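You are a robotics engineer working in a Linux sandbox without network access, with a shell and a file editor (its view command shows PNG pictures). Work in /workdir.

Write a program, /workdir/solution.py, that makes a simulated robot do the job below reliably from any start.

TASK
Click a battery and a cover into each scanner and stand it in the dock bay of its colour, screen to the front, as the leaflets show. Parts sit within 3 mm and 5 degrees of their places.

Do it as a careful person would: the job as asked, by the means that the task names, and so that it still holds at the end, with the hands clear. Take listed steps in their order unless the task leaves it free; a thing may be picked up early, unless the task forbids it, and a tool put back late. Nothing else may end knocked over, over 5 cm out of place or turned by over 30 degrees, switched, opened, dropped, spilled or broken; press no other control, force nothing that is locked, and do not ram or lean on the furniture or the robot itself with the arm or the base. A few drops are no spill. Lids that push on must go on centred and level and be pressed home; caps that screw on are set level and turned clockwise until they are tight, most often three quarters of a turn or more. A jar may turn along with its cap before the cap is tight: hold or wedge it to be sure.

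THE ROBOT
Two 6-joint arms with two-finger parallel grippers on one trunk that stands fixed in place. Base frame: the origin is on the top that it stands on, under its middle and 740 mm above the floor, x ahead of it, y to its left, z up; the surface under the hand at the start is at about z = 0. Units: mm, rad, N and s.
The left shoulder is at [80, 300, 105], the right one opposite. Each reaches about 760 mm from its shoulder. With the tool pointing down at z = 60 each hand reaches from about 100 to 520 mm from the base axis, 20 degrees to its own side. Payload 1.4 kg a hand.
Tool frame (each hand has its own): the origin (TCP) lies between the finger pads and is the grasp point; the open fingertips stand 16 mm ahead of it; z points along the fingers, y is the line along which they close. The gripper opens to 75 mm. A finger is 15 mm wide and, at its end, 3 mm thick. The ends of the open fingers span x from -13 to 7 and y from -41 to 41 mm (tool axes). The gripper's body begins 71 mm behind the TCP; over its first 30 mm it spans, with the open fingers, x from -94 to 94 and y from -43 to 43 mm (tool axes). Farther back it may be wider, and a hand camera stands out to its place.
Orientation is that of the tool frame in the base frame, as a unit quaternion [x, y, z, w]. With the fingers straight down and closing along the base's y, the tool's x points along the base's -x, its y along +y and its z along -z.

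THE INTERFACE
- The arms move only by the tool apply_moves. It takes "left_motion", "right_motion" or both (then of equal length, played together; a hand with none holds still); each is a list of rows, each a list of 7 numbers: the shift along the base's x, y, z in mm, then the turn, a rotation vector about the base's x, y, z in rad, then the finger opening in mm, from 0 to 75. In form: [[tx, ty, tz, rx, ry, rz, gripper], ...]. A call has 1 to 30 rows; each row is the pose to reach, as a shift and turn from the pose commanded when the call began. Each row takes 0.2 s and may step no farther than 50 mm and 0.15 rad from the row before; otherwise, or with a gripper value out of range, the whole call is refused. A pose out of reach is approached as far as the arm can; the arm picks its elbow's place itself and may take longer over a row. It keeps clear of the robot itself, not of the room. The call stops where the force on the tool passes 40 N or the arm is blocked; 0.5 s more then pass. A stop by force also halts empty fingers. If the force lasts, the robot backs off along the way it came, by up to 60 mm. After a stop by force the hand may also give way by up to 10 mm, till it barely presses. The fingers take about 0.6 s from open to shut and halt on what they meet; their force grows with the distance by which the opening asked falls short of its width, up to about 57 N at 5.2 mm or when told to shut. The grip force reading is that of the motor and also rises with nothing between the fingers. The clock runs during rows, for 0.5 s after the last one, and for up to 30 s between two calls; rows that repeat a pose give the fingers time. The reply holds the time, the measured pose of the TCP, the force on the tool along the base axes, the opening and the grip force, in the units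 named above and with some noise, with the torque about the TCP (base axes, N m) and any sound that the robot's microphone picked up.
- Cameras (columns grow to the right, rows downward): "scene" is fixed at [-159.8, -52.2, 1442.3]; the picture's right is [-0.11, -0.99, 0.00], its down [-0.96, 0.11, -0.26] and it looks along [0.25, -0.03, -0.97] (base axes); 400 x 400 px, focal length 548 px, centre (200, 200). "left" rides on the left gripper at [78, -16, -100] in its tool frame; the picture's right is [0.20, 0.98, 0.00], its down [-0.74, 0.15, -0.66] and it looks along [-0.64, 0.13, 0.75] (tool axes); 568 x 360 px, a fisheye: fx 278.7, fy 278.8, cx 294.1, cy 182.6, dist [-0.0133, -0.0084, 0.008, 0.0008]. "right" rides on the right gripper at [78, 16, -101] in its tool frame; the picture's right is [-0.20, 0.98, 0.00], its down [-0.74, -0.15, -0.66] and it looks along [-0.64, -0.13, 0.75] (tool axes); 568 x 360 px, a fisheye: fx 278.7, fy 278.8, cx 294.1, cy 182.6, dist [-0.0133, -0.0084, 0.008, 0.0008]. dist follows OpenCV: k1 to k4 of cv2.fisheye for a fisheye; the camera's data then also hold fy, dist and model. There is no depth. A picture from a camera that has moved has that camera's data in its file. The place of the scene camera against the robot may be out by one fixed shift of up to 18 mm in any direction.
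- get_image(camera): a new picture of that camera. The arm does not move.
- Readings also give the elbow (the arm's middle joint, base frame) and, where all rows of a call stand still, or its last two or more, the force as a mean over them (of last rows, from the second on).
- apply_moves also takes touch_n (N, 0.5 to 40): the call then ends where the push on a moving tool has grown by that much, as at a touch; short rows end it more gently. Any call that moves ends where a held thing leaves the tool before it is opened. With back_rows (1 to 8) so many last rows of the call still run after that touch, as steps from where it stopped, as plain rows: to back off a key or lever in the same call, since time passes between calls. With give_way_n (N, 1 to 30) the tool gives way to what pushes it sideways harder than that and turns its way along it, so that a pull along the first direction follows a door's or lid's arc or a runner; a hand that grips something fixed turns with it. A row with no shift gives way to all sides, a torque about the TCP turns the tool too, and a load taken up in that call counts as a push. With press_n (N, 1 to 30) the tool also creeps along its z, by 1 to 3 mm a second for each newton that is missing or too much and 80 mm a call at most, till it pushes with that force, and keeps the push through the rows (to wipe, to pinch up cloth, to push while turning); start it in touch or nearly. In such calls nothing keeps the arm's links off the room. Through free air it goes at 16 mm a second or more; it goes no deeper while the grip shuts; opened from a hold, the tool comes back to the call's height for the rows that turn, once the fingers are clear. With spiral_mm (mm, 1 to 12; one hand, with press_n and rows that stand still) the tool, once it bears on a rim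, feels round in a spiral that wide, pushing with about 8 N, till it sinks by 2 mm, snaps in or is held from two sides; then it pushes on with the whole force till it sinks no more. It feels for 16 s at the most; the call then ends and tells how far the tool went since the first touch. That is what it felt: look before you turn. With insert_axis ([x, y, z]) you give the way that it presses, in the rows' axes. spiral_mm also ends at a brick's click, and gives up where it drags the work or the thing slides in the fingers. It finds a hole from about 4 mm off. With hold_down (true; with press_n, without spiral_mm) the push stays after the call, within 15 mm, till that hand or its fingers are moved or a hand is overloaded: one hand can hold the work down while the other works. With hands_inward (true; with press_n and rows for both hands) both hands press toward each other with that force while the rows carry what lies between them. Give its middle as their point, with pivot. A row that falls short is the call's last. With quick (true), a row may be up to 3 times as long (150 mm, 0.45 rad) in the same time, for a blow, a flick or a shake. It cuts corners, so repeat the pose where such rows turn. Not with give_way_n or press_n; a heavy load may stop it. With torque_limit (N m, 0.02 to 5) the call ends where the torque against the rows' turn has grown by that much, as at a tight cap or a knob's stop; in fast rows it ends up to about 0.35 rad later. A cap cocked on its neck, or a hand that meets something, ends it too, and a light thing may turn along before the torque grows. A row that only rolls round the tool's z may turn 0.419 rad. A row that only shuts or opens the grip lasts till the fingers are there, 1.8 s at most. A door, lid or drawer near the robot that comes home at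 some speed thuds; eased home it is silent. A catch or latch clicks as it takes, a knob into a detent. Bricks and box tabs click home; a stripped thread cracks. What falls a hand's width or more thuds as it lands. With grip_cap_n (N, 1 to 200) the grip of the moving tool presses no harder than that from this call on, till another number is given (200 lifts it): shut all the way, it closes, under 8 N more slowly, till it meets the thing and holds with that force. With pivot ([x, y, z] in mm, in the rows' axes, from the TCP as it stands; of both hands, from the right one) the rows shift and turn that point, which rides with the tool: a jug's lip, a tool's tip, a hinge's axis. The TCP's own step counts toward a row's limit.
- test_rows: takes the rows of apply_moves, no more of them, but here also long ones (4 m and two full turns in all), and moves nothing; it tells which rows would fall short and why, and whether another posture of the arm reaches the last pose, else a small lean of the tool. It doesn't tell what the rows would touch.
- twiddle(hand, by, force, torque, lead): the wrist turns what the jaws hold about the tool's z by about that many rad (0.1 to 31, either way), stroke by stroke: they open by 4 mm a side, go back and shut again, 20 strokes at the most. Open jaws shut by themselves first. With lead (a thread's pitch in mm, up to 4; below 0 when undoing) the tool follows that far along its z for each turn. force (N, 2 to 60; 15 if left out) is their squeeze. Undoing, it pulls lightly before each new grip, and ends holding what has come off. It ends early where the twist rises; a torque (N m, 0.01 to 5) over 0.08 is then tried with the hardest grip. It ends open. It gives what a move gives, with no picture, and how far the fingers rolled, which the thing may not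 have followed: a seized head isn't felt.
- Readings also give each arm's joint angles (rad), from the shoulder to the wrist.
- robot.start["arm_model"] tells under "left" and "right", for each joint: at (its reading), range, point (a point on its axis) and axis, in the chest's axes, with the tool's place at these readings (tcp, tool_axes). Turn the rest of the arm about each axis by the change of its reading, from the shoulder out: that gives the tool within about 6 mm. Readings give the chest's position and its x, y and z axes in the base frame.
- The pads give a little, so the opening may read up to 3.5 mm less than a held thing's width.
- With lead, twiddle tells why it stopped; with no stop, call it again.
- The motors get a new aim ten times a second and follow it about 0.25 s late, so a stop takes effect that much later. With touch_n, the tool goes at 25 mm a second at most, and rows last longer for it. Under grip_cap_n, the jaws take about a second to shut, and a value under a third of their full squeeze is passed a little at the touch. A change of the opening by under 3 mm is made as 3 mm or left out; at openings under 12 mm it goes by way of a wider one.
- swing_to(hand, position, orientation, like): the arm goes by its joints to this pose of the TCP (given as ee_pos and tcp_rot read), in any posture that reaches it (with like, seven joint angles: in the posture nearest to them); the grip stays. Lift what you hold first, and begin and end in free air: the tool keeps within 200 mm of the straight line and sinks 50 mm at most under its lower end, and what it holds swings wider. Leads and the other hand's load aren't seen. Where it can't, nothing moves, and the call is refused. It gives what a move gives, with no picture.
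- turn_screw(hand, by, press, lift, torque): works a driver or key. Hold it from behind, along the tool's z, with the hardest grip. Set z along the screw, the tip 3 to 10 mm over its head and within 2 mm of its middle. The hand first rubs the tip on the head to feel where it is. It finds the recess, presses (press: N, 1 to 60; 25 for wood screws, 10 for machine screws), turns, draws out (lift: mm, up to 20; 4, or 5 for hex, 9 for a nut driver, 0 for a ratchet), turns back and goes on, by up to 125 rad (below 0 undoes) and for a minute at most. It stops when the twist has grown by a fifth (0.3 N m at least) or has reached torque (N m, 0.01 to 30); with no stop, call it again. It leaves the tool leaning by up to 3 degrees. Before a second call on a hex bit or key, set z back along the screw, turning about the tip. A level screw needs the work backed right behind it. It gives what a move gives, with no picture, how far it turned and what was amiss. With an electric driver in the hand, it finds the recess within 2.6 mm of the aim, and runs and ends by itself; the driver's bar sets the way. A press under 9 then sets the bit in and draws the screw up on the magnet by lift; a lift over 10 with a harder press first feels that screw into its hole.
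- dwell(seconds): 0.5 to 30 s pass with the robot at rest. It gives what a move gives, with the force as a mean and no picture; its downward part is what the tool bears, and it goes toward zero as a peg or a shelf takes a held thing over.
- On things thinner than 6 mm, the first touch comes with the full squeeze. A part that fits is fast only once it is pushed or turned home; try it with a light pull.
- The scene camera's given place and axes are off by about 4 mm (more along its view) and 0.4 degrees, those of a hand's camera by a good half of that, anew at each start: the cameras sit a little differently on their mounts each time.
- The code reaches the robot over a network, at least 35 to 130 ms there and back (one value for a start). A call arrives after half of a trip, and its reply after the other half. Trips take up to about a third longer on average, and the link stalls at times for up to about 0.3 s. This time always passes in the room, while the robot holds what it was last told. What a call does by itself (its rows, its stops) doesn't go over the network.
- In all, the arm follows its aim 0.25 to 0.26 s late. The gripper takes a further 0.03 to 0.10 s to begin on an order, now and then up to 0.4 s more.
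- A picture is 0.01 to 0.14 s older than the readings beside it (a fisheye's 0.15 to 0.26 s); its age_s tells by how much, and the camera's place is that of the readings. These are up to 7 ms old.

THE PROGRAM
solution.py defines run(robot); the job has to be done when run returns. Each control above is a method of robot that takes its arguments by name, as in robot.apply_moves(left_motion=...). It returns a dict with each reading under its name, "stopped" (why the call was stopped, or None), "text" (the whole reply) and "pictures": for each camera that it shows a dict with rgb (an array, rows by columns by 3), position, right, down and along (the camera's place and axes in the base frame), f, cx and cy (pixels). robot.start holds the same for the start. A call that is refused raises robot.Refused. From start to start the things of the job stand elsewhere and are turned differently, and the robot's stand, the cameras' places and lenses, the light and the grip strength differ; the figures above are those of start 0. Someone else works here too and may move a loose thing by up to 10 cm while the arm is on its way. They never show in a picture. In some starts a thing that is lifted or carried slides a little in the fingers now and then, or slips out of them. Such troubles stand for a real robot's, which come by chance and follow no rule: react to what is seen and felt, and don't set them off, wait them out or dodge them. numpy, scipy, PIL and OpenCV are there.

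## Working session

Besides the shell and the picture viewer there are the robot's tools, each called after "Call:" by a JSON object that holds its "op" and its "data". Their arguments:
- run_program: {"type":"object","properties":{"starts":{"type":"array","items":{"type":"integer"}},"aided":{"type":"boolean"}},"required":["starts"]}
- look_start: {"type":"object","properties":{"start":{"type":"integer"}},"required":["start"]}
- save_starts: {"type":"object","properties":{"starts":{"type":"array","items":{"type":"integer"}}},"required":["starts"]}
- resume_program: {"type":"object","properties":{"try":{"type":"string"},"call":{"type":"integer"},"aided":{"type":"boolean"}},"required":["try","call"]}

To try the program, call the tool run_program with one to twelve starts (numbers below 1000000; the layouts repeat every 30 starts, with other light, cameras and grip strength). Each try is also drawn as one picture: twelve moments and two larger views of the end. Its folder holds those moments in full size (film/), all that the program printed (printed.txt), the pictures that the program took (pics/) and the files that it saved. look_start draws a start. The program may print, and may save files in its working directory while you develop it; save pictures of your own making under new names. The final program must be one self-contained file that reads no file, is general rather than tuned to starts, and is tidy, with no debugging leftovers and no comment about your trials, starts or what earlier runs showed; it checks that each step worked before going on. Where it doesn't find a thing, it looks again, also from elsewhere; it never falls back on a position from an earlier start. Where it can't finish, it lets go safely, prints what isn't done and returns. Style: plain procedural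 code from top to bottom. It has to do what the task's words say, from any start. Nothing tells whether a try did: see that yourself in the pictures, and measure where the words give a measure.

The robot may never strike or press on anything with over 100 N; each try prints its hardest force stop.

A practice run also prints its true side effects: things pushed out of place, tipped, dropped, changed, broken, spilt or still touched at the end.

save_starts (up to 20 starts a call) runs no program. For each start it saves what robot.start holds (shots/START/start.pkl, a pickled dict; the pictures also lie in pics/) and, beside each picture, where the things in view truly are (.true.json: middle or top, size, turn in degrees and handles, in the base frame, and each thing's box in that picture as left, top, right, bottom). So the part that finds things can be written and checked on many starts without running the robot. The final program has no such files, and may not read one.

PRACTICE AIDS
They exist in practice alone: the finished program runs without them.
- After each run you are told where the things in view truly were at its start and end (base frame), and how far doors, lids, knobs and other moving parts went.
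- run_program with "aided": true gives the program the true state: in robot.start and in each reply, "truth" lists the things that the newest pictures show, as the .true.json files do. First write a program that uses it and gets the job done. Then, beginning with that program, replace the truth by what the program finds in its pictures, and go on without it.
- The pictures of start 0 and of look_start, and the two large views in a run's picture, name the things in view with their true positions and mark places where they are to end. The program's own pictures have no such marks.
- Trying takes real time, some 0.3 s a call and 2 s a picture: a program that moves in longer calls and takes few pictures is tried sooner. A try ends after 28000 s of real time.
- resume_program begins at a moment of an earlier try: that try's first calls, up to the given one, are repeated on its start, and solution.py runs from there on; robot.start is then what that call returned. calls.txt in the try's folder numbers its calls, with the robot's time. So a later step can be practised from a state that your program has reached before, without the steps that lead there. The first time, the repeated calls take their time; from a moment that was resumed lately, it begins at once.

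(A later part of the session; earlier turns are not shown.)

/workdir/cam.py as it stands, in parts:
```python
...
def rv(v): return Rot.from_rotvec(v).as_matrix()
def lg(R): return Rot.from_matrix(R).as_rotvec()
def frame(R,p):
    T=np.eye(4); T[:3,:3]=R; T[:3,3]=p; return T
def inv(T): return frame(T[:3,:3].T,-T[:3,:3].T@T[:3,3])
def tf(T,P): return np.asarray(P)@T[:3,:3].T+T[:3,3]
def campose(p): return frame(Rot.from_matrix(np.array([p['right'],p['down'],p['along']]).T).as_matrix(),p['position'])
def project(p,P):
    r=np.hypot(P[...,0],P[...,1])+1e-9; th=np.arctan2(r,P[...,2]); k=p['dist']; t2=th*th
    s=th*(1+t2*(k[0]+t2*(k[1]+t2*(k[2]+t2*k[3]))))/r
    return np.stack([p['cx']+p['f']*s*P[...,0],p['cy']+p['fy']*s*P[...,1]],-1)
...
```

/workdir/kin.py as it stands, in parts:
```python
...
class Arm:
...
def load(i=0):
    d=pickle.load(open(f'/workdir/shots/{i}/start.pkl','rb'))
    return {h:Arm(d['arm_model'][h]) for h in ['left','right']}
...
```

```bash
cd /workdir; cat > vis.py <<'EOF'
from cam import *
from scipy.spatial import ConvexHull
PAL={'table':(170,160,135),'red':(150,50,48),'yellow':(165,135,35),'green':(50,120,70),'blue':(55,90,165),'black':(58,58,62),
     'grey':(165,165,168),'label':(190,190,192),'hand':(60,60,65),'finger':(60,60,65)}
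def tones(rgb):
    l=np.log(np.asarray(rgb,np.float32)+np.float32(12))
    return np.stack([l.mean(-1),2*(l[...,0]-l[...,1]),2*(l[...,2]-l[...,1])],-1)
def solid(points,stuff,radius=0.):
    pts=np.array(points,float); hull=ConvexHull(pts); eq=hull.equations
    E=[(tri[(k+1)%3],tri[(k+2)%3],f,g) for f,(tri,near) in enumerate(zip(hull.simplices,hull.neighbors)) for k,g in enumerate(near) if g>f and eq[f,:3]@eq[g,:3]<0.9999]
    E=np.array(E); n=np.unique(eq[:,:3].round(5)+0.,axis=0)
    if radius:
        b=eq[E[:,2],:3]+eq[E[:,3],:3]; n=np.vstack([n,b/np.linalg.norm(b,axis=1)[:,None]])
    return dict(pts=pts,ends=E[:,:2],faces=eq[E[:,2:],:3],n=n,d=(pts@n.T).max(0)+radius,stuff=stuff,radius=radius)
def prism(outline,z0,z1,stuff): return solid([(x,y,z) for z in (z0,z1) for x,y in outline],stuff)
def box(x,y,z,stuff,r=0.): return solid([(a,b,c) for a in (x[0]+r,x[1]-r) for b in (y[0]+r,y[1]-r) for c in (z[0]+r,z[1]-r)],stuff,r)
def entry(s,eye,dirs,grow=0.):
    gap=s['d']+grow-s['n']@eye; rate=dirs@s['n'].T
    t=gap/np.where(np.abs(rate)<1e-9,1e-9,rate)
    tin=np.where(rate<0,t,-np.inf).max(1); tout=np.where(rate>=0,t,np.inf).min(1)
    return np.where((tin<tout)&(tout>0),tin,np.inf)
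def outline(pic,model,T,others,step=2.5):
    """T cam<-body; others [(T cam<-body, model)]"""
    eye=inv(T)[:3,3]; rows=[]
    for k,s in enumerate(model):
        if s.get('mute'): continue
        a,b=s['pts'][s['ends'][:,0]],s['pts'][s['ends'][:,1]]
        side=np.einsum('efi,ei->ef',s['faces'],a-eye)
        for e in np.flatnonzero(side[:,0]*side[:,1]<0):
            ln=np.linalg.norm(b[e]-a[e])
            if ln<3: continue
            m=max(1,int(ln/step)); t=(0.8+(np.arange(m)+.5)/m*(ln-1.6))/ln
            out=np.cross(b[e]-a[e],a[e]-eye); out*=np.sign(out@s['faces'][e].sum(0))/np.linalg.norm(out)
            rows.append(np.c_[a[e]+t[:,None]*(b[e]-a[e])+s['radius']*out,np.tile(np.r_[out,k,s['ends'][e]],(m,1)),t])
    A=np.vstack(rows); P=A[:,:3]; own=A[:,6].astype(int)
    C=tf(T,P); dist=np.linalg.norm(C,axis=1); dirs=C/dist[:,None]
    uv=project(pic,C); nrm=project(pic,tf(T,P+0.2*A[:,3:6]))-uv
    along=np.cross(A[:,3:6]@T[:3,:3].T,dirs); tan=project(pic,C+0.2*along)-uv; tan/=np.linalg.norm(tan,axis=1)[:,None]
    nrm-=tan*(nrm*tan).sum(1)[:,None]; nrm/=np.linalg.norm(nrm,axis=1)[:,None]
    H,W=pic['rgb'].shape[:2]
    ok=(uv[:,0]>4)&(uv[:,0]<W-5)&(uv[:,1]>4)&(uv[:,1]<H-5)&(dirs[:,2]>0.55)
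    hits=[];stuff=[]
    for To,mo in [(T,model)]+list(others):
        e=inv(To)[:3,3]; d=dirs@To[:3,:3]
        for s in mo:
            hits.append(entry(s,e,d,1.2 if s['stuff']=='hand' else 0.)); stuff.append(s['stuff'])
    hits=np.array(hits+[dist+1e4]).T; stuff.append('table'); hits[np.arange(len(P)),own]=np.inf
    first=hits.argmin(1); stuff=np.array(stuff)
    ok&=(hits.min(1)>dist-0.7)&(stuff[first]!=stuff[own])&(stuff[first]!='hand')
    tone=tones([PAL[s] for s in stuff]); step_=tone[first]-tone[own]
    return dict(P=P[ok],uv=uv[ok],nrm=nrm[ok],step=step_[ok],raw=A[ok],total=len(P))
def match(pic,o,reach):
    if 'tones' not in pic:
        pic['soft']=cv2.GaussianBlur(pic['rgb'].astype(np.float32),(0,0),0.6); pic['tones']=tones(pic['soft'])
    s=np.arange(-reach-3,reach+3.01,0.5); tan=o['nrm'][:,::-1]*[1,-1]
    at=(o['uv'][:,None]+s[None,:,None]*o['nrm'][:,None])
    def prof(im): return sum(cv2.remap(im,(at+k*tan[:,None]).astype(np.float32),None,cv2.INTER_LINEAR,borderMode=cv2.BORDER_REPLICATE) for k in (-1.2,0,1.2))/3
    size=np.linalg.norm(o['step'],axis=1)
    line=np.einsum('nsc,nc->ns',prof(pic['tones']),o['step']/size[:,None])
    rise=line[:,8:-4]-line[:,4:-8]; ss=s[6:-6]
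    best=(np.minimum(rise,0.5*size[:,None]+0.1*rise)*np.exp(-0.5*(ss/reach)**2)).argmax(1); i=np.arange(len(best))
    rgb=prof(pic['soft']); near=rgb[i[:,None],best[:,None]+np.arange(13)]
    axis=near[:,9:11].mean(1)-near[:,2:4].mean(1)
    v=np.einsum('nsc,nc->ns',near,axis); g=np.maximum(v[:,2:]-v[:,:-2],0)[:,1:-1]
    g=np.maximum(g-0.4*g.max(1)[:,None],0)+1e-9
    off=ss[best]+(g*np.arange(-2,2.1,.5)).sum(1)/g.sum(1)
    strength=np.clip(rise[i,best]/(0.04+0.12*size)-0.5,0,1)
    return off,strength
def twist(x): return frame(rv(x[3:]),x[:3])
def jac(pic,T,P,nrm):
    C=tf(T,P); uv=project(pic,C)
    G=np.stack([((project(pic,C+0.01*T[:3,k])-uv)*nrm).sum(1)/0.01 for k in range(3)],1)
    return np.c_[G,np.cross(P,G)],uv
def fit(pic,model,T0,others,prior,reaches=(10,6,3,2),T=None):
    T=T0.copy() if T is None else T
    for reach in reaches:
        o=outline(pic,model,T,others)
        if len(o['P'])<8: return T,0,None,0
        off,st=match(pic,o,reach); goal=o['uv']+off[:,None]*o['nrm']
        for scale in (0.8,0.4,0.25,0.2):
            J,uv=jac(pic,T,o['P'],o['nrm']); r=((goal-uv)*o['nrm']).sum(1)
            w=st/(1+(r/(scale*reach))**2)**2/(0.3*reach)**2
            info=J.T@(J*w[:,None]); D=inv(T)@T0
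            T=T@twist(np.linalg.solve(info+prior,J.T@(w*r)+prior@np.r_[D[:3,3],lg(D[:3,:3])]))
    return T,float((st*(np.abs(r)<1.0)).mean()),info,len(r)
def draw(im,pic,model,T,others,s=3,reach=2):
    o=outline(pic,model,T,others)
    if len(o['P'])==0: return
    off,st=match(pic,o,reach)
    for uv,f,q in zip(o['uv'],off,st):
        cv2.circle(im,tuple(((uv+.5)*s*4-2).astype(int)),4,(0,255,0) if abs(f)<0.6 and q>.5 else (255,255,0) if abs(f)<1.2 and q>.5 else (255,0,255),-1,cv2.LINE_AA,2)
DIM=dict(bh=20,br=3,hw=25,h0=46,h1=74,hr=3,rw=23,r0=-31,r1=35,rh=23,sw=28,sl=75,hz=28,
  cutx=7,cuty=17,t0=4,t1=13,tw=5,tx=0,lw=15,l0=-25,l1=17,
  pitch=85,yw=34,yd=16,yh=40,pl=175,p0=-40,p1=35,ph=10,
  fk=7.5,fkz=-12,fo=24,foz=-52,ft=2.5,ff=-3,fx=7,ffx=-50,fz=16,cw=26,cl=36,ch=14,aw=18,al=28,ah=18)
def scanner(c,D=DIM):
    return [box((-D['sw'],D['sw']),(-D['sl'],D['sl']),(0,D['bh']),c,D['br']),box((-D['hw'],D['hw']),(D['h0'],D['h1']),(12,D['hz']),c,D['hr']),box((-D['rw'],D['rw']),(D['r0'],D['r1']),(D['bh'],D['rh']),'black')]
def battery(D=DIM):
    w,l,h=D['aw'],D['al'],D['ah']
    return [prism([(-w,-l),(w,-l),(w,D['cuty']),(D['cutx'],l),(-w,l)],0,h,'grey'),prism([(D['tx']-D['tw'],D['t0']),(D['tx']+D['tw'],D['t0']),(D['tx'],D['t1'])],h,h+.1,'black')]
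def cover(D=DIM): return [box((-D['cw'],D['cw']),(-D['cl'],D['cl']),(0,D['ch']),'black')]
def dock(D=DIM):
    return [box((-D['pl'],D['pl']),(D['p0'],D['p1']),(0,D['ph']),'black')]+[box(((k-1.5)*D['pitch']-D['yw'],(k-1.5)*D['pitch']+D['yw']),(-D['yd'],D['yd']),(D['ph'],D['yh']),c) for k,c in enumerate(['red','yellow','green','blue'])]
def gripper(gap,stuff='hand',D=DIM):
    out=[]
    for sg in (-1,1):
        x=D['fx']; kx=D['ff']+(D['ffx']-D['ff'])*(16-D['fkz'])/56
        tip=[(x,0,D['fz']),(x,D['ft'],D['fz']),(D['ff'],0,D['fz']),(D['ff'],D['ft'],D['fz'])]
        knee=[(x,0,D['fkz']),(x,D['fk'],D['fkz']),(kx,0,D['fkz']),(kx,D['ft'],D['fkz'])]
        base=[(x,D['fo'],D['foz']),(x,D['fo'],-70),(x,0,-70),(D['ffx'],0,-40),(-75,0,-70),(-75,D['fo'],-70)]
        for P in (tip+knee,knee+base): out.append(solid([(a,sg*(b+gap/2),c) for a,b,c in P],stuff))
    out.append(box((-94,8),(-66,66),(-130,-62),'hand')); out[-1]['mute']=True
    return out
EOF
cat > tmp/t1.py <<'EOF'
import sys; sys.path.insert(0,'/workdir')
from vis import *
import json
s=int(sys.argv[1]); idx=list(map(int,sys.argv[2:]))
L=pickle.load(open(f'runs/005_start{s}/log.pkl','rb'))
TR=L[0][3]['truth']
sc=sorted([t for t in TR if t['name']=='parcel scanner'],key=lambda t:-t['centre'][1])
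def Tw(t): return frame(rv([0,0,np.radians(t['yaw'])]),t['centre'][:2]+[0])
things=[(Tw(t),scanner(c)) for t,c in zip(sc,['green','red','blue','yellow'])]+[(Tw(t),battery()) for t in TR if 'scanner battery'==t['name']]+[(Tw(t),cover()) for t in TR if 'cover' in t['name']]
ims=[]
for i in idx:
    _,h,p,r=L[i]; Tc=campose(p); Tt=frame(Rot.from_quat(r[h+'_tcp_rot']).as_matrix(),r[h+'_ee_pos'])
    G=[(inv(Tc)@Tt,gripper(r[h+'_finger_gap']))]
    im=cv2.resize(p['rgb'],None,fx=2,fy=2,interpolation=cv2.INTER_CUBIC)
    prior=np.diag([1/30**2]*3+[1/.1**2]*3)
    for T,m in things:
        T0=inv(Tc)@T; best=None
        for dx in (-12,0,12):
            for dy in (-12,0,12):
                f=fit(p,m,T0,G,prior,T=T0@twist([dx,dy,0,0,0,0]),reaches=(14,10,6,3,2))
                if best is None or f[1]*f[3]>best[1]*best[3]: best=f
        if best[3]>0:
            D=Tc@best[0]@inv(T); print(m[0]['stuff'],round(best[1],2),best[3],(Tc@best[0])[:3,3]-T[:3,3],np.degrees(lg(D[:3,:3]))); draw(im,p,m,best[0],G,2)
    draw(im,p,gripper(r[h+'_finger_gap'],'finger'),G[0][0],[],2)
    ims.append(im[::-1,::-1,::-1])
cv2.imwrite('tmp/a.png',np.vstack(ims))
EOF
time python3 tmp/t1.py 3 14 51
```

```text
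green 0.73 220 [ 2.88  3.49 -4.22] [0.49 0.24 0.65]
red 0.76 227 [ 7.2  -0.52 -8.89] [-0.42  2.18  0.71]
blue 0.81 175 [ 17.05  -9.11 -12.55] [ 0.41 -3.24  6.13]
yellow 0.98 35 [12.79 -8.4  -3.73] [-0.93  2.19  4.41]
grey 0.63 96 [ 5.09  5.84 -4.57] [-0.52  1.3   0.74]
grey 0.66 66 [ 1.63  4.87 -2.95] [-0.24  2.42  1.29]
black 1.0 32 [ 19.81 -13.73  -9.36] [-0.13  3.46  1.06]
green 0.83 168 [ 4.87 14.51 -3.61] [ 3.14 -3.05 -4.1 ]
red 0.81 211 [-2.52  6.31 -3.1 ] [1.98 1.89 0.22]
blue 0.82 243 [ 5.55  2.73 -2.52] [ 0.59  2.85 -0.47]
yellow 0.63 251 [ 11.09  -1.16 -10.41] [-1.85  5.33 -2.63]
grey 0.14 36 [17.7  -9.82  0.64] [ 0.13 -1.07  1.21]
black 1.0 46 [-4.17  2.06 -4.86] [ 1.11  1.06 -0.76]
black 1.0 60 [  0.18  -9.46 -16.12] [ 1.17  1.29 -1.29]
black 1.0 106 [-2.7   0.29 -8.22] [1.75 1.16 0.01]
black 1.0 44 [  0.44  -9.44 -15.38] [0.67 1.03 0.  ]
real	0m3.019s
user	0m2.998s
sys	0m0.109s
```

View /workdir/tmp/a.png

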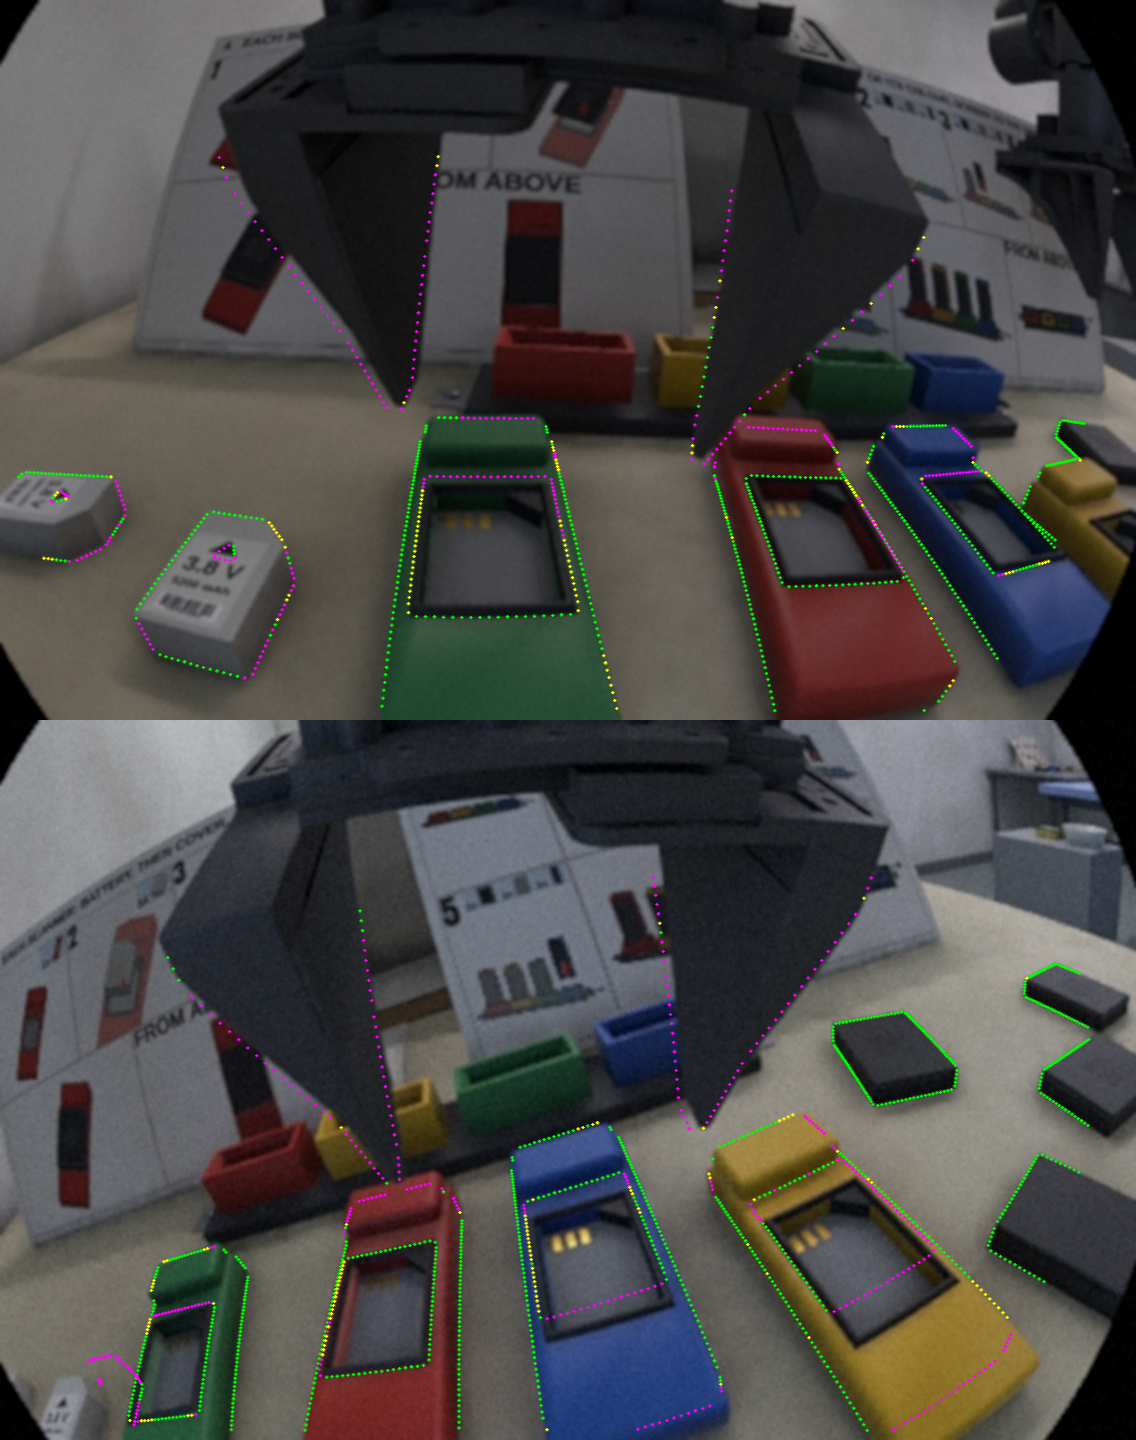

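```bash
cd /workdir; cat > ba.py <<'EOF'
import sys; sys.path.insert(0,'/workdir')
from vis import *
def Tw(t): return frame(rv([0,0,np.radians(t['yaw'])]),t['centre'][:2]+[0])
def adj(T):
    R,p=T[:3,:3],T[:3,3]; K=np.array([[0,-p[2],p[1]],[p[2],0,-p[0]],[-p[1],p[0],0]])
    return np.block([[R,K@R],[np.zeros((3,3)),R]])
def build(kind,D):
    return battery(D) if kind=='battery' else cover(D) if kind=='cover' else dock(D) if kind=='dock' else scanner(kind,D)
def tool(r,h): return frame(Rot.from_quat(r[h+'_tcp_rot']).as_matrix(),r[h+'_ee_pos'])
def load(s,run='005'):
    L=pickle.load(open(f'runs/{run}_start{s}/log.pkl','rb')); TR=L[0][3]['truth']
    sc=sorted([t for t in TR if t['name']=='parcel scanner'],key=lambda t:-t['centre'][1])
    th=[dict(kind=c,T=Tw(t)) for t,c in zip(sc,['green','red','blue','yellow']) if not (s==0 and c=='green')]+[dict(kind='battery',T=Tw(t)) for t in TR if 'scanner battery'==t['name']]+[dict(kind='cover',T=Tw(t)) for t in TR if 'cover' in t['name']]
    for t in th: t['T0']=t['T'].copy()
    V=[dict(tag=t,h=h,p=p,r=r,Tc=campose(p),G=[(inv(campose(p))@tool(r,h),gripper(r[h+'_finger_gap']))]) for t,h,p,r in L[1:]]
    return th,V,L[0][3]
def rigid(th,D,ref):
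    m=[]
    for t in th:
        for s in build(t['kind'],D): m.append(solid(tf(inv(ref)@t['T'],s['pts']),s['stuff'],s['radius']))
    return m
if __name__=='__main__':
    out={}
    for s in (0,3,14):
        th,V,st=load(s); ref=frame(np.eye(3),[270,0,0]); m=rigid(th,DIM,ref)
        last=None
        for v in V:
            T0=inv(v['Tc'])@ref; c=[]
            inits=[T0]+([inv(v['Tc']@last)@ref] if last is not None else [])
            for Ti in inits:
                f=fit(v['p'],m,T0,v['G'],np.diag([1/40**2]*3+[1/.1**2]*3),T=Ti,reaches=(18,14,10,6,3,2)); c.append(f)
            f=max(c,key=lambda f:f[1]*f[3]); Tc=ref@inv(f[0]); v['score']=f[1]
            if f[1]>.55: last=inv(v['Tc'])@Tc
            v['Tc']=Tc
        print(s,np.round([v['score'] for v in V],2))
        best=[]
        for v in V[7:30:3]:
          for x in (410,440,470):
            for dy in (-30,0,30):
              yc=np.mean([t['T'][1,3] for t in th if t['kind'] in('red','blue')])+dy
              f=fit(v['p'],dock(),inv(v['Tc'])@frame(rv([0,0,-np.pi/2]),[x,yc,0]),v['G'],np.diag([1/40**2]*2+[1,1e5,1e5,100]),reaches=(18,14,10,6,3))
              best.append((f[1]*f[3],f[1],v['Tc']@f[0]))
        b=max(best,key=lambda b:b[0]); print(b[1],b[2][:3,3],np.degrees(lg(b[2][:3,:3])))
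        th.append(dict(kind='dock',T=frame(rv([0,0,lg(b[2][:3,:3])[2]]),[*b[2][:2,3],0])))
        for v in V: v['p'].pop('tones',None); v['p'].pop('soft',None)
        out[s]=(th,V,st)
    pickle.dump(out,open('tmp/ba0.pkl','wb'))
EOF
time python3 ba.py
```

```text
0 [0.83 0.78 0.8  0.8  0.83 0.71 0.67 0.62 0.7  0.62 0.57 0.69 0.6  0.58 0.63 0.59 0.77 0.77 0.74 0.65 0.81 0.53 0.72 0.6  0.7  0.56 0.73 0.76 0.81 0.58 0.67 0.52 0.49
 0.52 0.51 0.53 0.51 0.51 0.5  0.51 0.5  0.51 0.52 0.51 0.99 0.99 0.99 0.99 0.99 0.63 0.71 0.64 0.56 0.7  0.71 0.64 0.56 0.72 0.69 0.74 0.75 0.73 0.52 0.67 0.74 0.6
 0.74 0.58 0.58 0.59 0.59 0.56 0.7  0.68 0.56 0.65 0.65 0.66 0.65 0.65 0.64 0.63 0.65 0.65 0.64 0.64 0.65 0.66]
0.44846421480178833 [ 411.52 -115.59   -4.  ] [ -0.34  -0.18 -90.34]
3 [0.64 0.64 0.64 0.65 0.65 0.69 0.65 0.6  0.65 0.59 0.47 0.6  0.58 0.51 0.53 0.64 0.57 0.64 0.73 0.5  0.75 0.52 0.7  0.5  0.63 0.54 0.63 0.61 0.68 0.56 0.61 0.53 0.56
 0.53 0.54 0.52 0.54 0.56 0.54 0.54 0.54 0.55 0.54 0.56 0.79 0.79 0.78 0.78 0.78 0.52 0.65 0.58 0.64 0.66 0.63 0.54 0.57 0.75 0.64 0.72 0.64 0.72 0.54 0.59 0.73 0.56
 0.73 0.55 0.64 0.63 0.74 0.52 0.55 0.58 0.62 0.62 0.65 0.66 0.65 0.64 0.65 0.64 0.66 0.67 0.66 0.64 0.66 0.66]
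0.516036868095398 [465.47 -77.36  -2.71] [  0.01   0.07 -91.47]
14 [0.81 0.8  0.77 0.79 0.76 0.72 0.71 0.7  0.68 0.62 0.58 0.69 0.66 0.57 0.58 0.66 0.73 0.7  0.66 0.76 0.75 0.58 0.69 0.59 0.68 0.62 0.72 0.65 0.76 0.6  0.68 0.64 0.64
 0.64 0.63 0.63 0.65 0.63 0.63 0.65 0.64 0.64 0.66 0.65 0.98 0.98 0.93 0.92 0.93 0.6  0.73 0.56 0.72 0.81 0.64 0.59 0.64 0.65 0.8  0.74 0.66 0.69 0.68 0.62 0.73 0.56
 0.76 0.59 0.66 0.64 0.75 0.64 0.7  0.71 0.74 0.64 0.67 0.66 0.66 0.67 0.66 0.66 0.66 0.66 0.65 0.66 0.67 0.67]
0.6393327116966248 [464.52  32.67  -2.57] [ -0.31  -0.03 -89.93]
real	1m27.455s
user	1m26.208s
sys	0m1.636s
```

```bash
cd /workdir; cat > ba2.py <<'EOF'
from ba import *
import scipy.sparse as sp, scipy.sparse.linalg as spl
data=pickle.load(open(sys.argv[1],'rb'))
D=data.pop('D',dict(DIM))
for k in DIM: D.setdefault(k,DIM[k])
free=sys.argv[3].split(',')
reaches=list(map(float,sys.argv[4].split(',')))
for reach in reaches:
    kinds=['red','green','blue','yellow','battery','cover','dock']
    M={k:build(k,D) for k in kinds}
    dM={k:{n:build(k,{**D,n:D[n]+.01}) for n in free} for k in kinds}
    nd=len(free); rows=[];rhs=[];idx=nd; slots=[]; H={}
    N=nd+sum(3*len(th)+6*len(V) for th,V,_ in data.values()); A=np.zeros((N,N)); b=np.zeros(N); stats={k:[] for k in kinds}
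    for s,(th,V,_) in data.items():
        for t in th:
            t['i']=idx; idx+=3
            if 'T0' in t:
                d=inv(t['T'])@t['T0']; W=np.array([10,10,1/.005**2]); I=np.arange(3)+t['i']; A[I,I]+=W; b[I]+=W*[d[0,3],d[1,3],lg(d[:3,:3])[2]]
        for v in V:
            v['i']=idx; idx+=6; I=np.arange(6)+v['i']; A[I,I]+=[1e-2]*3+[1e2]*3
            for t in th:
                T=inv(v['Tc'])@t['T']
                if np.linalg.norm(T[:3,3])>420 or T[2,3]<40: continue
                oth=v['G']+[(inv(v['Tc'])@u['T'],M[u['kind']]) for u in th if u is not t and np.linalg.norm(u['T'][:3,3]-t['T'][:3,3])<(320 if 'dock' in(u['kind'],t['kind']) else 170)]
                o=outline(v['p'],M[t['kind']],T,oth)
                if len(o['P'])<5: continue
                off,st=match(v['p'],o,reach); J,uv=jac(v['p'],T,o['P'],o['nrm'])
                w=st/(1+(off/(0.3*reach))**2)**2/.3**2*(0.2 if v['tag']!='rnd' else 1)
                stats[t['kind']]+=list(off[st>.5])
                raw=o['raw']; Jd=np.zeros((len(off),nd))
                for j,n in enumerate(free):
                    for k,(s0,s1) in enumerate(zip(M[t['kind']],dM[t['kind']][n])):
                        dv=(s1['pts']-s0['pts'])/.01; dr=(s1['radius']-s0['radius'])/.01
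                        if not dv.any() and not dr: continue
                        m=raw[:,6]==k; a=raw[m]
                        dP=dv[a[:,7].astype(int)]*(1-a[:,9:10])+dv[a[:,8].astype(int)]*a[:,9:10]+dr*a[:,3:6]
                        Jd[m,j]=(J[m,:3]*dP).sum(1)
                Jf=np.c_[Jd,J[:,[0,1,5]],-J@adj(inv(T))]; I=np.r_[np.arange(nd),t['i']+np.arange(3),v['i']+np.arange(6)]
                A[np.ix_(I,I)]+=Jf.T@(Jf*w[:,None]); b[I]+=Jf.T@(w*off)
            v['p'].pop('tones',None); v['p'].pop('soft',None)
    A[np.arange(nd),np.arange(nd)]+=1; x=np.linalg.solve(A+1e-6*np.eye(N),b)*1.3
    for j,n in enumerate(free): D[n]+=x[j]
    for s,(th,V,_) in data.items():
        for t in th: e=x[t['i']:t['i']+3]; t['T']=t['T']@twist(np.array([e[0],e[1],0,0,0,e[2]]))
        for v in V: v['Tc']=v['Tc']@twist(x[v['i']:v['i']+6])
    print(reach,{k:(round(float(np.median(a)),2),round(float(np.median(np.abs(a))),2)) for k,a in stats.items()})
print(' '.join(f'{n}={D[n]:.2f}' for n in free))
data['D']=D; pickle.dump(data,open(sys.argv[2],'wb'))
EOF
time python3 ba2.py tmp/ba0.pkl tmp/ba1.pkl bh,br,hw,h0,h1,hr,rw,r0,r1,rh,cutx,cuty,t0,t1,tw,tx,pitch,yw,yd,yh,pl,p0,p1,ph 10,8,8,6,6,4,4,3,3,2,2
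cat > tmp/sh.py <<'EOF'
from ba import *
data=pickle.load(open(sys.argv[1],'rb')); D=data['D']; ims=[]
for a in sys.argv[2:]:
    s,i=map(int,a.split(':')); th,V,_=data[s]; v=V[i]; p=v['p']
    im=cv2.resize((255*(p['rgb']/255.)**.7).astype(np.uint8),None,fx=2.5,fy=2.5,interpolation=cv2.INTER_CUBIC)
    for t in th:
        draw(im,p,build(t['kind'],D),inv(v['Tc'])@t['T'],v['G']+[(inv(v['Tc'])@u['T'],build(u['kind'],D)) for u in th if u is not t],2.5)
    ims.append(im[::-1,::-1,::-1][200:])
cv2.imwrite('tmp/a.png',np.vstack(ims))
EOF
PYTHONPATH=. python3 tmp/sh.py tmp/ba1.pkl 0:33 14:52
```

```text
10.0 {'red': (-0.6, 0.87), 'green': (-0.5, 0.83), 'blue': (-0.48, 0.83), 'yellow': (-0.46, 0.84), 'battery': (-0.22, 0.55), 'cover': (-0.11, 0.24), 'dock': (0.77, 3.0)}
8.0 {'red': (0.08, 0.31), 'green': (0.19, 0.35), 'blue': (0.09, 0.29), 'yellow': (0.1, 0.3), 'battery': (-0.14, 0.35), 'cover': (-0.01, 0.14), 'dock': (0.02, 0.5)}
8.0 {'red': (-0.02, 0.23), 'green': (0.07, 0.24), 'blue': (-0.01, 0.21), 'yellow': (-0.01, 0.19), 'battery': (-0.15, 0.3), 'cover': (-0.04, 0.13), 'dock': (0.05, 0.23)}
6.0 {'red': (0.02, 0.22), 'green': (0.11, 0.24), 'blue': (0.02, 0.19), 'yellow': (0.02, 0.19), 'battery': (-0.14, 0.29), 'cover': (-0.03, 0.12), 'dock': (-0.01, 0.2)}
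6.0 {'red': (0.0, 0.21), 'green': (0.09, 0.23), 'blue': (0.01, 0.18), 'yellow': (0.01, 0.17), 'battery': (-0.13, 0.27), 'cover': (-0.04, 0.12), 'dock': (0.0, 0.18)}
4.0 {'red': (0.02, 0.21), 'green': (0.11, 0.23), 'blue': (0.02, 0.18), 'yellow': (0.02, 0.17), 'battery': (-0.13, 0.27), 'cover': (-0.04, 0.12), 'dock': (-0.0, 0.17)}
4.0 {'red': (-0.0, 0.19), 'green': (0.08, 0.21), 'blue': (0.0, 0.17), 'yellow': (0.01, 0.16), 'battery': (-0.12, 0.26), 'cover': (-0.05, 0.12), 'dock': (0.0, 0.17)}
3.0 {'red': (0.01, 0.19), 'green': (0.08, 0.21), 'blue': (0.01, 0.17), 'yellow': (0.01, 0.15), 'battery': (-0.12, 0.26), 'cover': (-0.05, 0.12), 'dock': (0.0, 0.16)}
3.0 {'red': (-0.01, 0.18), 'green': (0.06, 0.19), 'blue': (-0.0, 0.16), 'yellow': (0.0, 0.15), 'battery': (-0.12, 0.26), 'cover': (-0.05, 0.12), 'dock': (0.0, 0.16)}
2.0 {'red': (0.01, 0.18), 'green': (0.07, 0.19), 'blue': (0.01, 0.15), 'yellow': (0.01, 0.15), 'battery': (-0.11, 0.26), 'cover': (-0.06, 0.12), 'dock': (0.0, 0.16)}
2.0 {'red': (-0.01, 0.17), 'green': (0.04, 0.18), 'blue': (-0.01, 0.15), 'yellow': (0.0, 0.14), 'battery': (-0.11, 0.26), 'cover': (-0.06, 0.12), 'dock': (0.0, 0.15)}
bh=18.13 br=3.06 hw=24.94 h0=46.50 h1=74.84 hr=3.72 rw=22.75 r0=-32.73 r1=32.73 rh=18.90 cutx=4.64 cuty=14.80 t0=6.15 t1=13.18 tw=6.16 tx=-1.76 pitch=87.48 yw=36.67 yd=16.09 yh=39.24 pl=180.23 p0=-32.06 p1=34.65 ph=11.56
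real	1m48.056s
user	1m46.797s
sys	0m1.379s
Traceback (most recent call last):
  File "/workdir/tmp/sh.py", line 1, in <module>
    from ba import *
  File "/workdir/ba.py", line 2, in <module>
    from vis import *
  File "/workdir/vis.py", line 1, in <module>
    from cam import *
  File "/workdir/cam.py", line 1, in <module>
    import numpy as np, cv2, pickle
ModuleNotFoundError: No module named 'cv2'
```

View /workdir/tmp/a.png

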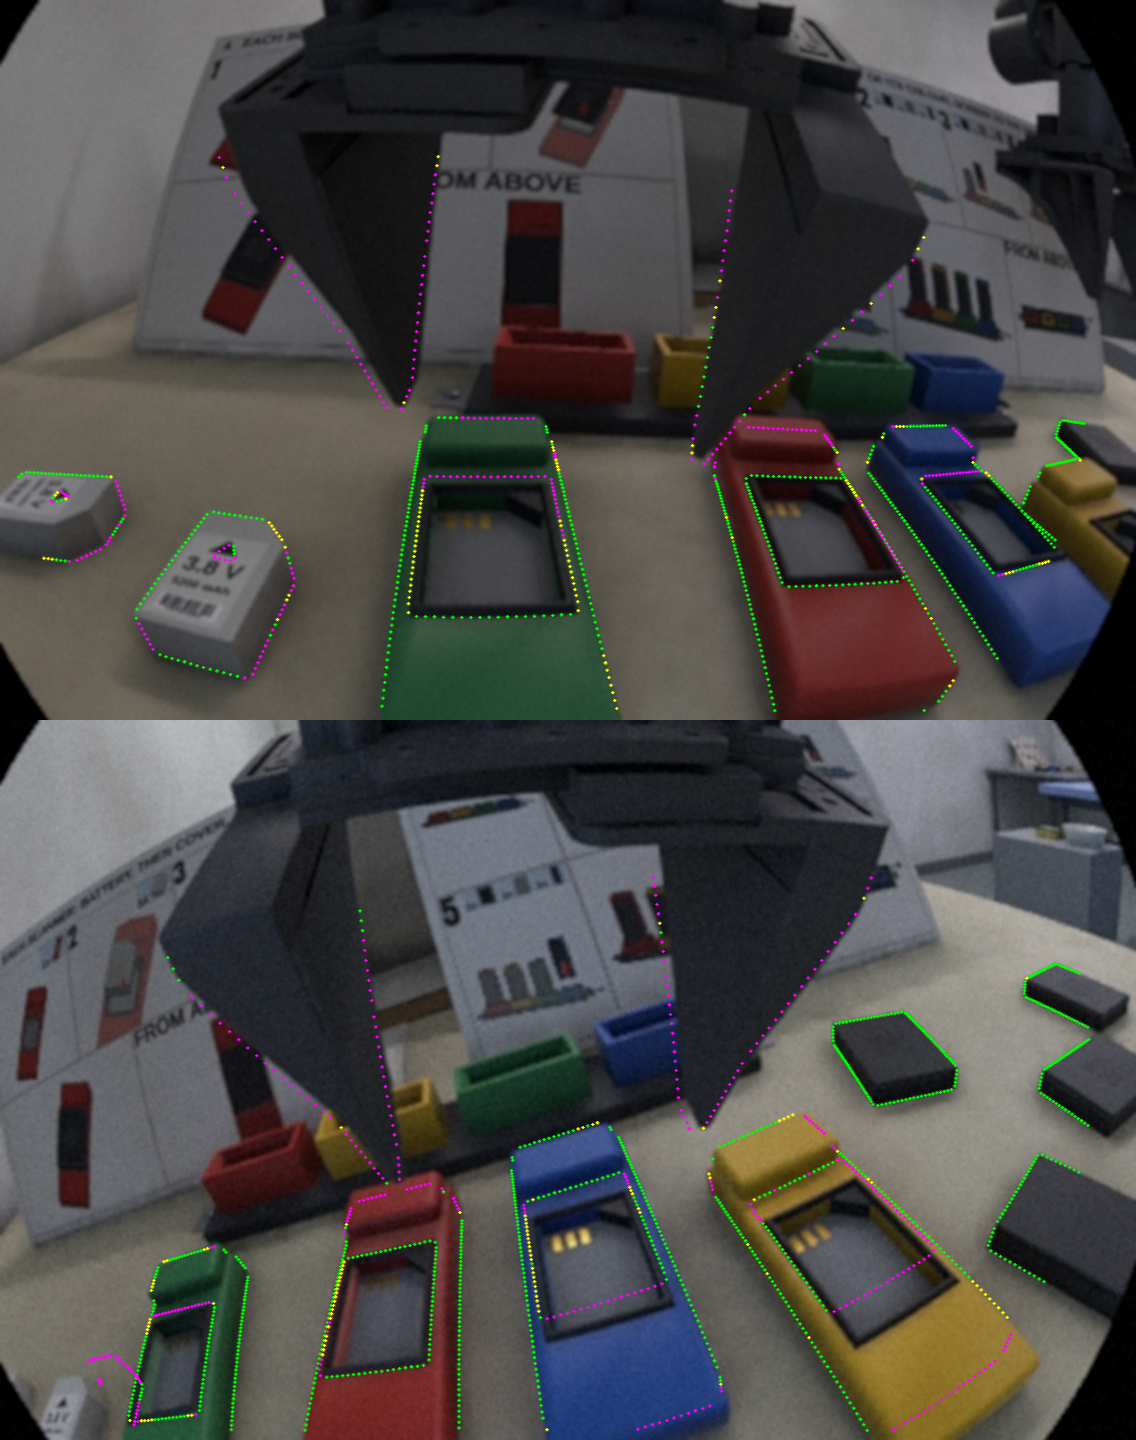

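```bash
cd /workdir; echo $PYTHONPATH; mv tmp/sh.py sh.py; python3 ba2.py tmp/ba1.pkl tmp/ba2.pkl bh,br,hw,h0,h1,hr,rw,r0,r1,rh,cutx,cuty,t0,t1,tw,tx,pitch,yw,yd,yh,pl,p0,p1,ph,sw,sl,hz,cw,cl,ch,aw,al,ah 3,3,2,2,2,2,2,2,2 | tail -2;  python3 sh.py tmp/ba2.pkl 0:33 14:52
```

```text
2.0 {'red': (-0.01, 0.16), 'green': (0.05, 0.17), 'blue': (-0.01, 0.14), 'yellow': (-0.0, 0.14), 'battery': (-0.02, 0.23), 'cover': (-0.0, 0.08), 'dock': (0.0, 0.15)}
bh=17.95 br=2.90 hw=25.00 h0=45.90 h1=74.58 hr=4.56 rw=22.62 r0=-32.64 r1=32.47 rh=18.74 cutx=5.08 cuty=15.44 t0=6.14 t1=13.16 tw=6.15 tx=-1.50 pitch=87.04 yw=36.47 yd=15.90 yh=39.05 pl=179.30 p0=-31.89 p1=34.57 ph=11.41 sw=27.82 sl=74.74 hz=28.07 cw=26.05 cl=36.00 ch=13.30 aw=17.57 al=27.65 ah=17.88
```

View /workdir/tmp/a.png

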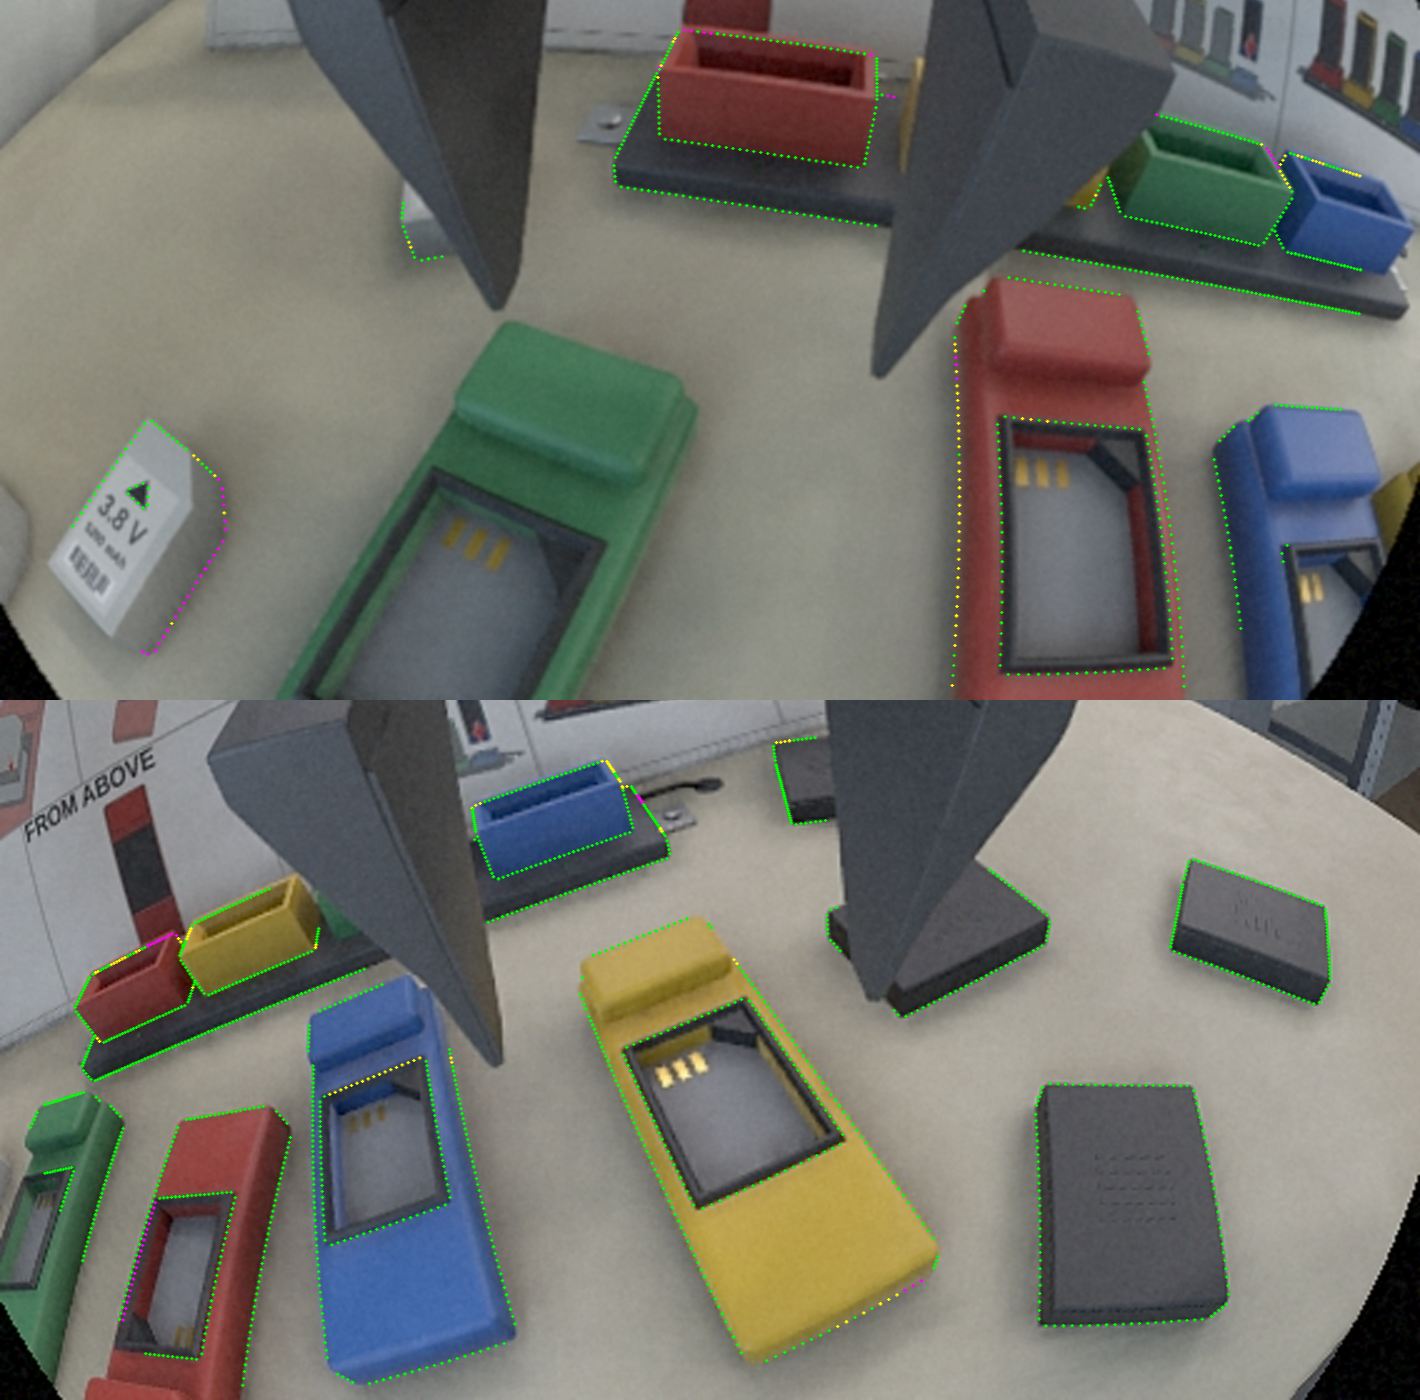

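```bash
cd /workdir
cat > kerr.py <<'EOF'
from ba import *
from kin import Arm
from scipy.optimize import least_squares
data=pickle.load(open('tmp/ba2.pkl','rb')); data.pop('D')
def torque(A,q):
    p,R,P,Ax=A.fk(q,True); pts=[(P[1]+P[2])/2,(P[2]+P[3])/2,P[4],P[5]+40*R[:,2]]; ms=[1.5,1.0,.7,.8]; first=[1,2,3,5]
    return np.array([sum(m*9.81e-3*np.cross(c-P[j],[0,0,-1])@Ax[j] for c,m,f in zip(pts,ms,first) if f>=j) for j in range(6)])
for s,(th,V,st) in data.items():
  for h in ('left','right'):
    A=Arm(st['arm_model'][h]); W=[v for v in V if v['h']==h]
    Q=np.array([np.array(v['r'][h+'_joint angles'])[[0,1,3,4,5,6]] for v in W]); sg=np.sign(np.diff(Q,axis=0,prepend=Q[:1]))
    use=[i for i,v in enumerate(W) if v['tag']=='rnd']
    M=inv(tool(W[0]['r'],h))@campose(W[0]['p'])
    tau=np.array([torque(A,q) for q in Q])
    def fk(q): p,R=A.fk(q); return frame(R,p)
    fe=np.array([(inv(fk(Q[i]))@tool(W[i]['r'],h))[:3,3] for i in use])
    def res(x,mode):
        out=[]
        for i in use:
            dq=x[:6]+(x[12:18]*tau[i] if mode>0 else 0)+(x[18:24]*sg[i] if mode>1 else 0)
            T=fk(Q[i]+dq)@inv(fk(Q[i]))@campose(W[i]['p'])@twist(x[6:12]); E=inv(T)@W[i]['Tc']
            out.append(np.r_[E[:3,3],lg(E[:3,:3])*200])
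        return np.r_[np.ravel(out),x[6:9]*.3,x[9:12]*200,x[12:]*3]
    r0=res(np.zeros(24),0)[:6*len(use)].reshape(-1,6); print(s,h,'fkerr',np.abs(fe).max(0),'raw',r0.mean(0)*[1,1,1,.286,.286,.286],r0.std(0)*[1,1,1,.286,.286,.286])
    for mode in (0,1,2):
        f=least_squares(res,np.zeros(24),args=(mode,),loss='soft_l1'); r=f.fun[:6*len(use)].reshape(-1,6); x=f.x
        print('   ',mode,np.median(np.abs(r),0)*1.48*[1,1,1,.286,.286,.286],*(('off',np.degrees(x[:6]),'mount',x[6:9],np.degrees(x[9:12]),'\n        comp',np.degrees(x[12:18]),'lash',np.degrees(x[18:24])) if mode==2 else ()))
print(tau.mean(0),tau.std(0))
EOF
python3 kerr.py
```

```text
0 left fkerr [0.59 0.48 0.69] raw [-8.8  -6.23  4.01 -2.89  0.81  1.14] [2.36 4.74 4.03 1.06 1.16 1.32]
    0 [1.44 0.62 1.94 0.29 0.21 0.51]
    1 [1.4  0.78 1.97 0.31 0.2  0.5 ]
    2 [1.56 0.64 1.18 0.22 0.14 0.57] off [ 2.14  0.42  1.89 -2.58  3.36  1.42] mount [ 0.03  1.01 -0.36] [-0.14  0.44  0.29] 
        comp [-0.   -0.03 -0.23  0.01  0.16  0.01] lash [-0.21  0.11  0.03 -0.04 -0.17 -0.07]
0 right fkerr [0.63 0.53 0.54] raw [ 7.1   1.04  1.7   1.06 -3.18  4.  ] [1.45 1.86 4.23 0.56 0.75 0.81]
    0 [1.18 1.18 0.87 0.23 0.21 0.17]
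    1 [1.12 1.1  1.13 0.22 0.25 0.18]
    2 [0.91 0.79 1.2  0.22 0.21 0.13] off [-0.98  0.06 -0.42  0.41 -0.77  4.15] mount [-1.55  2.73  0.68] [0.1  0.23 0.26] 
        comp [ 0.    0.09  0.14  0.2  -1.98  0.02] lash [-0.19 -0.2  -0.14 -0.03 -0.18 -0.12]
3 left fkerr [0.59 0.47 0.59] raw [-2.31 -4.3  -2.23 -1.38 -0.57  1.12] [2.19 2.39 2.84 0.34 0.63 0.82]
    0 [1.52 1.87 1.64 0.17 0.19 0.4 ]
    1 [1.29 0.97 1.44 0.24 0.18 0.38]
    2 [1.43 0.93 1.23 0.18 0.13 0.39] off [ 1.16 -1.6   5.87 -2.47  0.83 -0.22] mount [-0.31 -1.53 -1.57] [-0.1   0.37  0.29] 
        comp [ 0.    0.06 -0.82  1.23  1.07  0.01] lash [-0.15  0.07 -0.01 -0.04 -0.14 -0.06]
3 right fkerr [0.73 0.52 0.5 ] raw [ 0.32 -0.9   1.6  -0.43 -0.   -1.5 ] [0.84 2.33 1.05 1.17 0.44 0.37]
    0 [0.61 0.77 0.67 0.12 0.22 0.14]
    1 [0.59 0.66 0.69 0.09 0.21 0.12]
    2 [0.3  0.61 0.31 0.1  0.12 0.16] off [ 0.84  0.06 -1.39  0.06  1.92 -0.33] mount [1.06 0.2  0.7 ] [-0.13  0.18  0.12] 
        comp [-0.    0.05  0.23  0.16  0.09  0.01] lash [-0.19 -0.06 -0.04 -0.02 -0.07 -0.04]
14 left fkerr [0.45 0.42 0.64] raw [ 5.33  0.32  2.54  1.39 -0.63 -0.43] [2.36 2.41 2.05 0.87 0.81 1.17]
    0 [0.72 1.19 1.37 0.19 0.25 0.14]
    1 [0.85 0.78 0.97 0.15 0.26 0.1 ]
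    2 [0.51 0.64 1.   0.14 0.17 0.17] off [-1.07  0.96 -6.19  1.87 -1.56 -1.25] mount [ 1.95 -0.24  3.21] [-0.18  0.03 -0.02] 
        comp [-0.   -0.    1.02 -0.55 -1.04 -0.01] lash [-0.13 -0.05 -0.13 -0.07 -0.06 -0.01]
14 right fkerr [0.67 0.49 0.43] raw [ 0.58 -4.04 -0.2  -0.02 -1.69  0.41] [1.25 0.86 3.58 0.86 0.27 0.27]
    0 [0.94 0.84 0.68 0.13 0.21 0.11]
    1 [0.51 0.88 0.55 0.09 0.24 0.09]
    2 [0.5  0.77 0.55 0.1  0.17 0.08] off [-0.25 -0.48 -0.24  0.3   1.07  1.26] mount [ 0.26 -2.22 -0.43] [-0.22  0.16  0.12] 
        comp [ 0.    0.08  0.12  0.49 -0.27 -0.02] lash [-0.09 -0.11 -0.04  0.   -0.08 -0.01]
[ 0.    6.14  5.41  0.53 -0.03  0.  ] [0.   1.93 0.32 0.31 0.09 0.  ]
```

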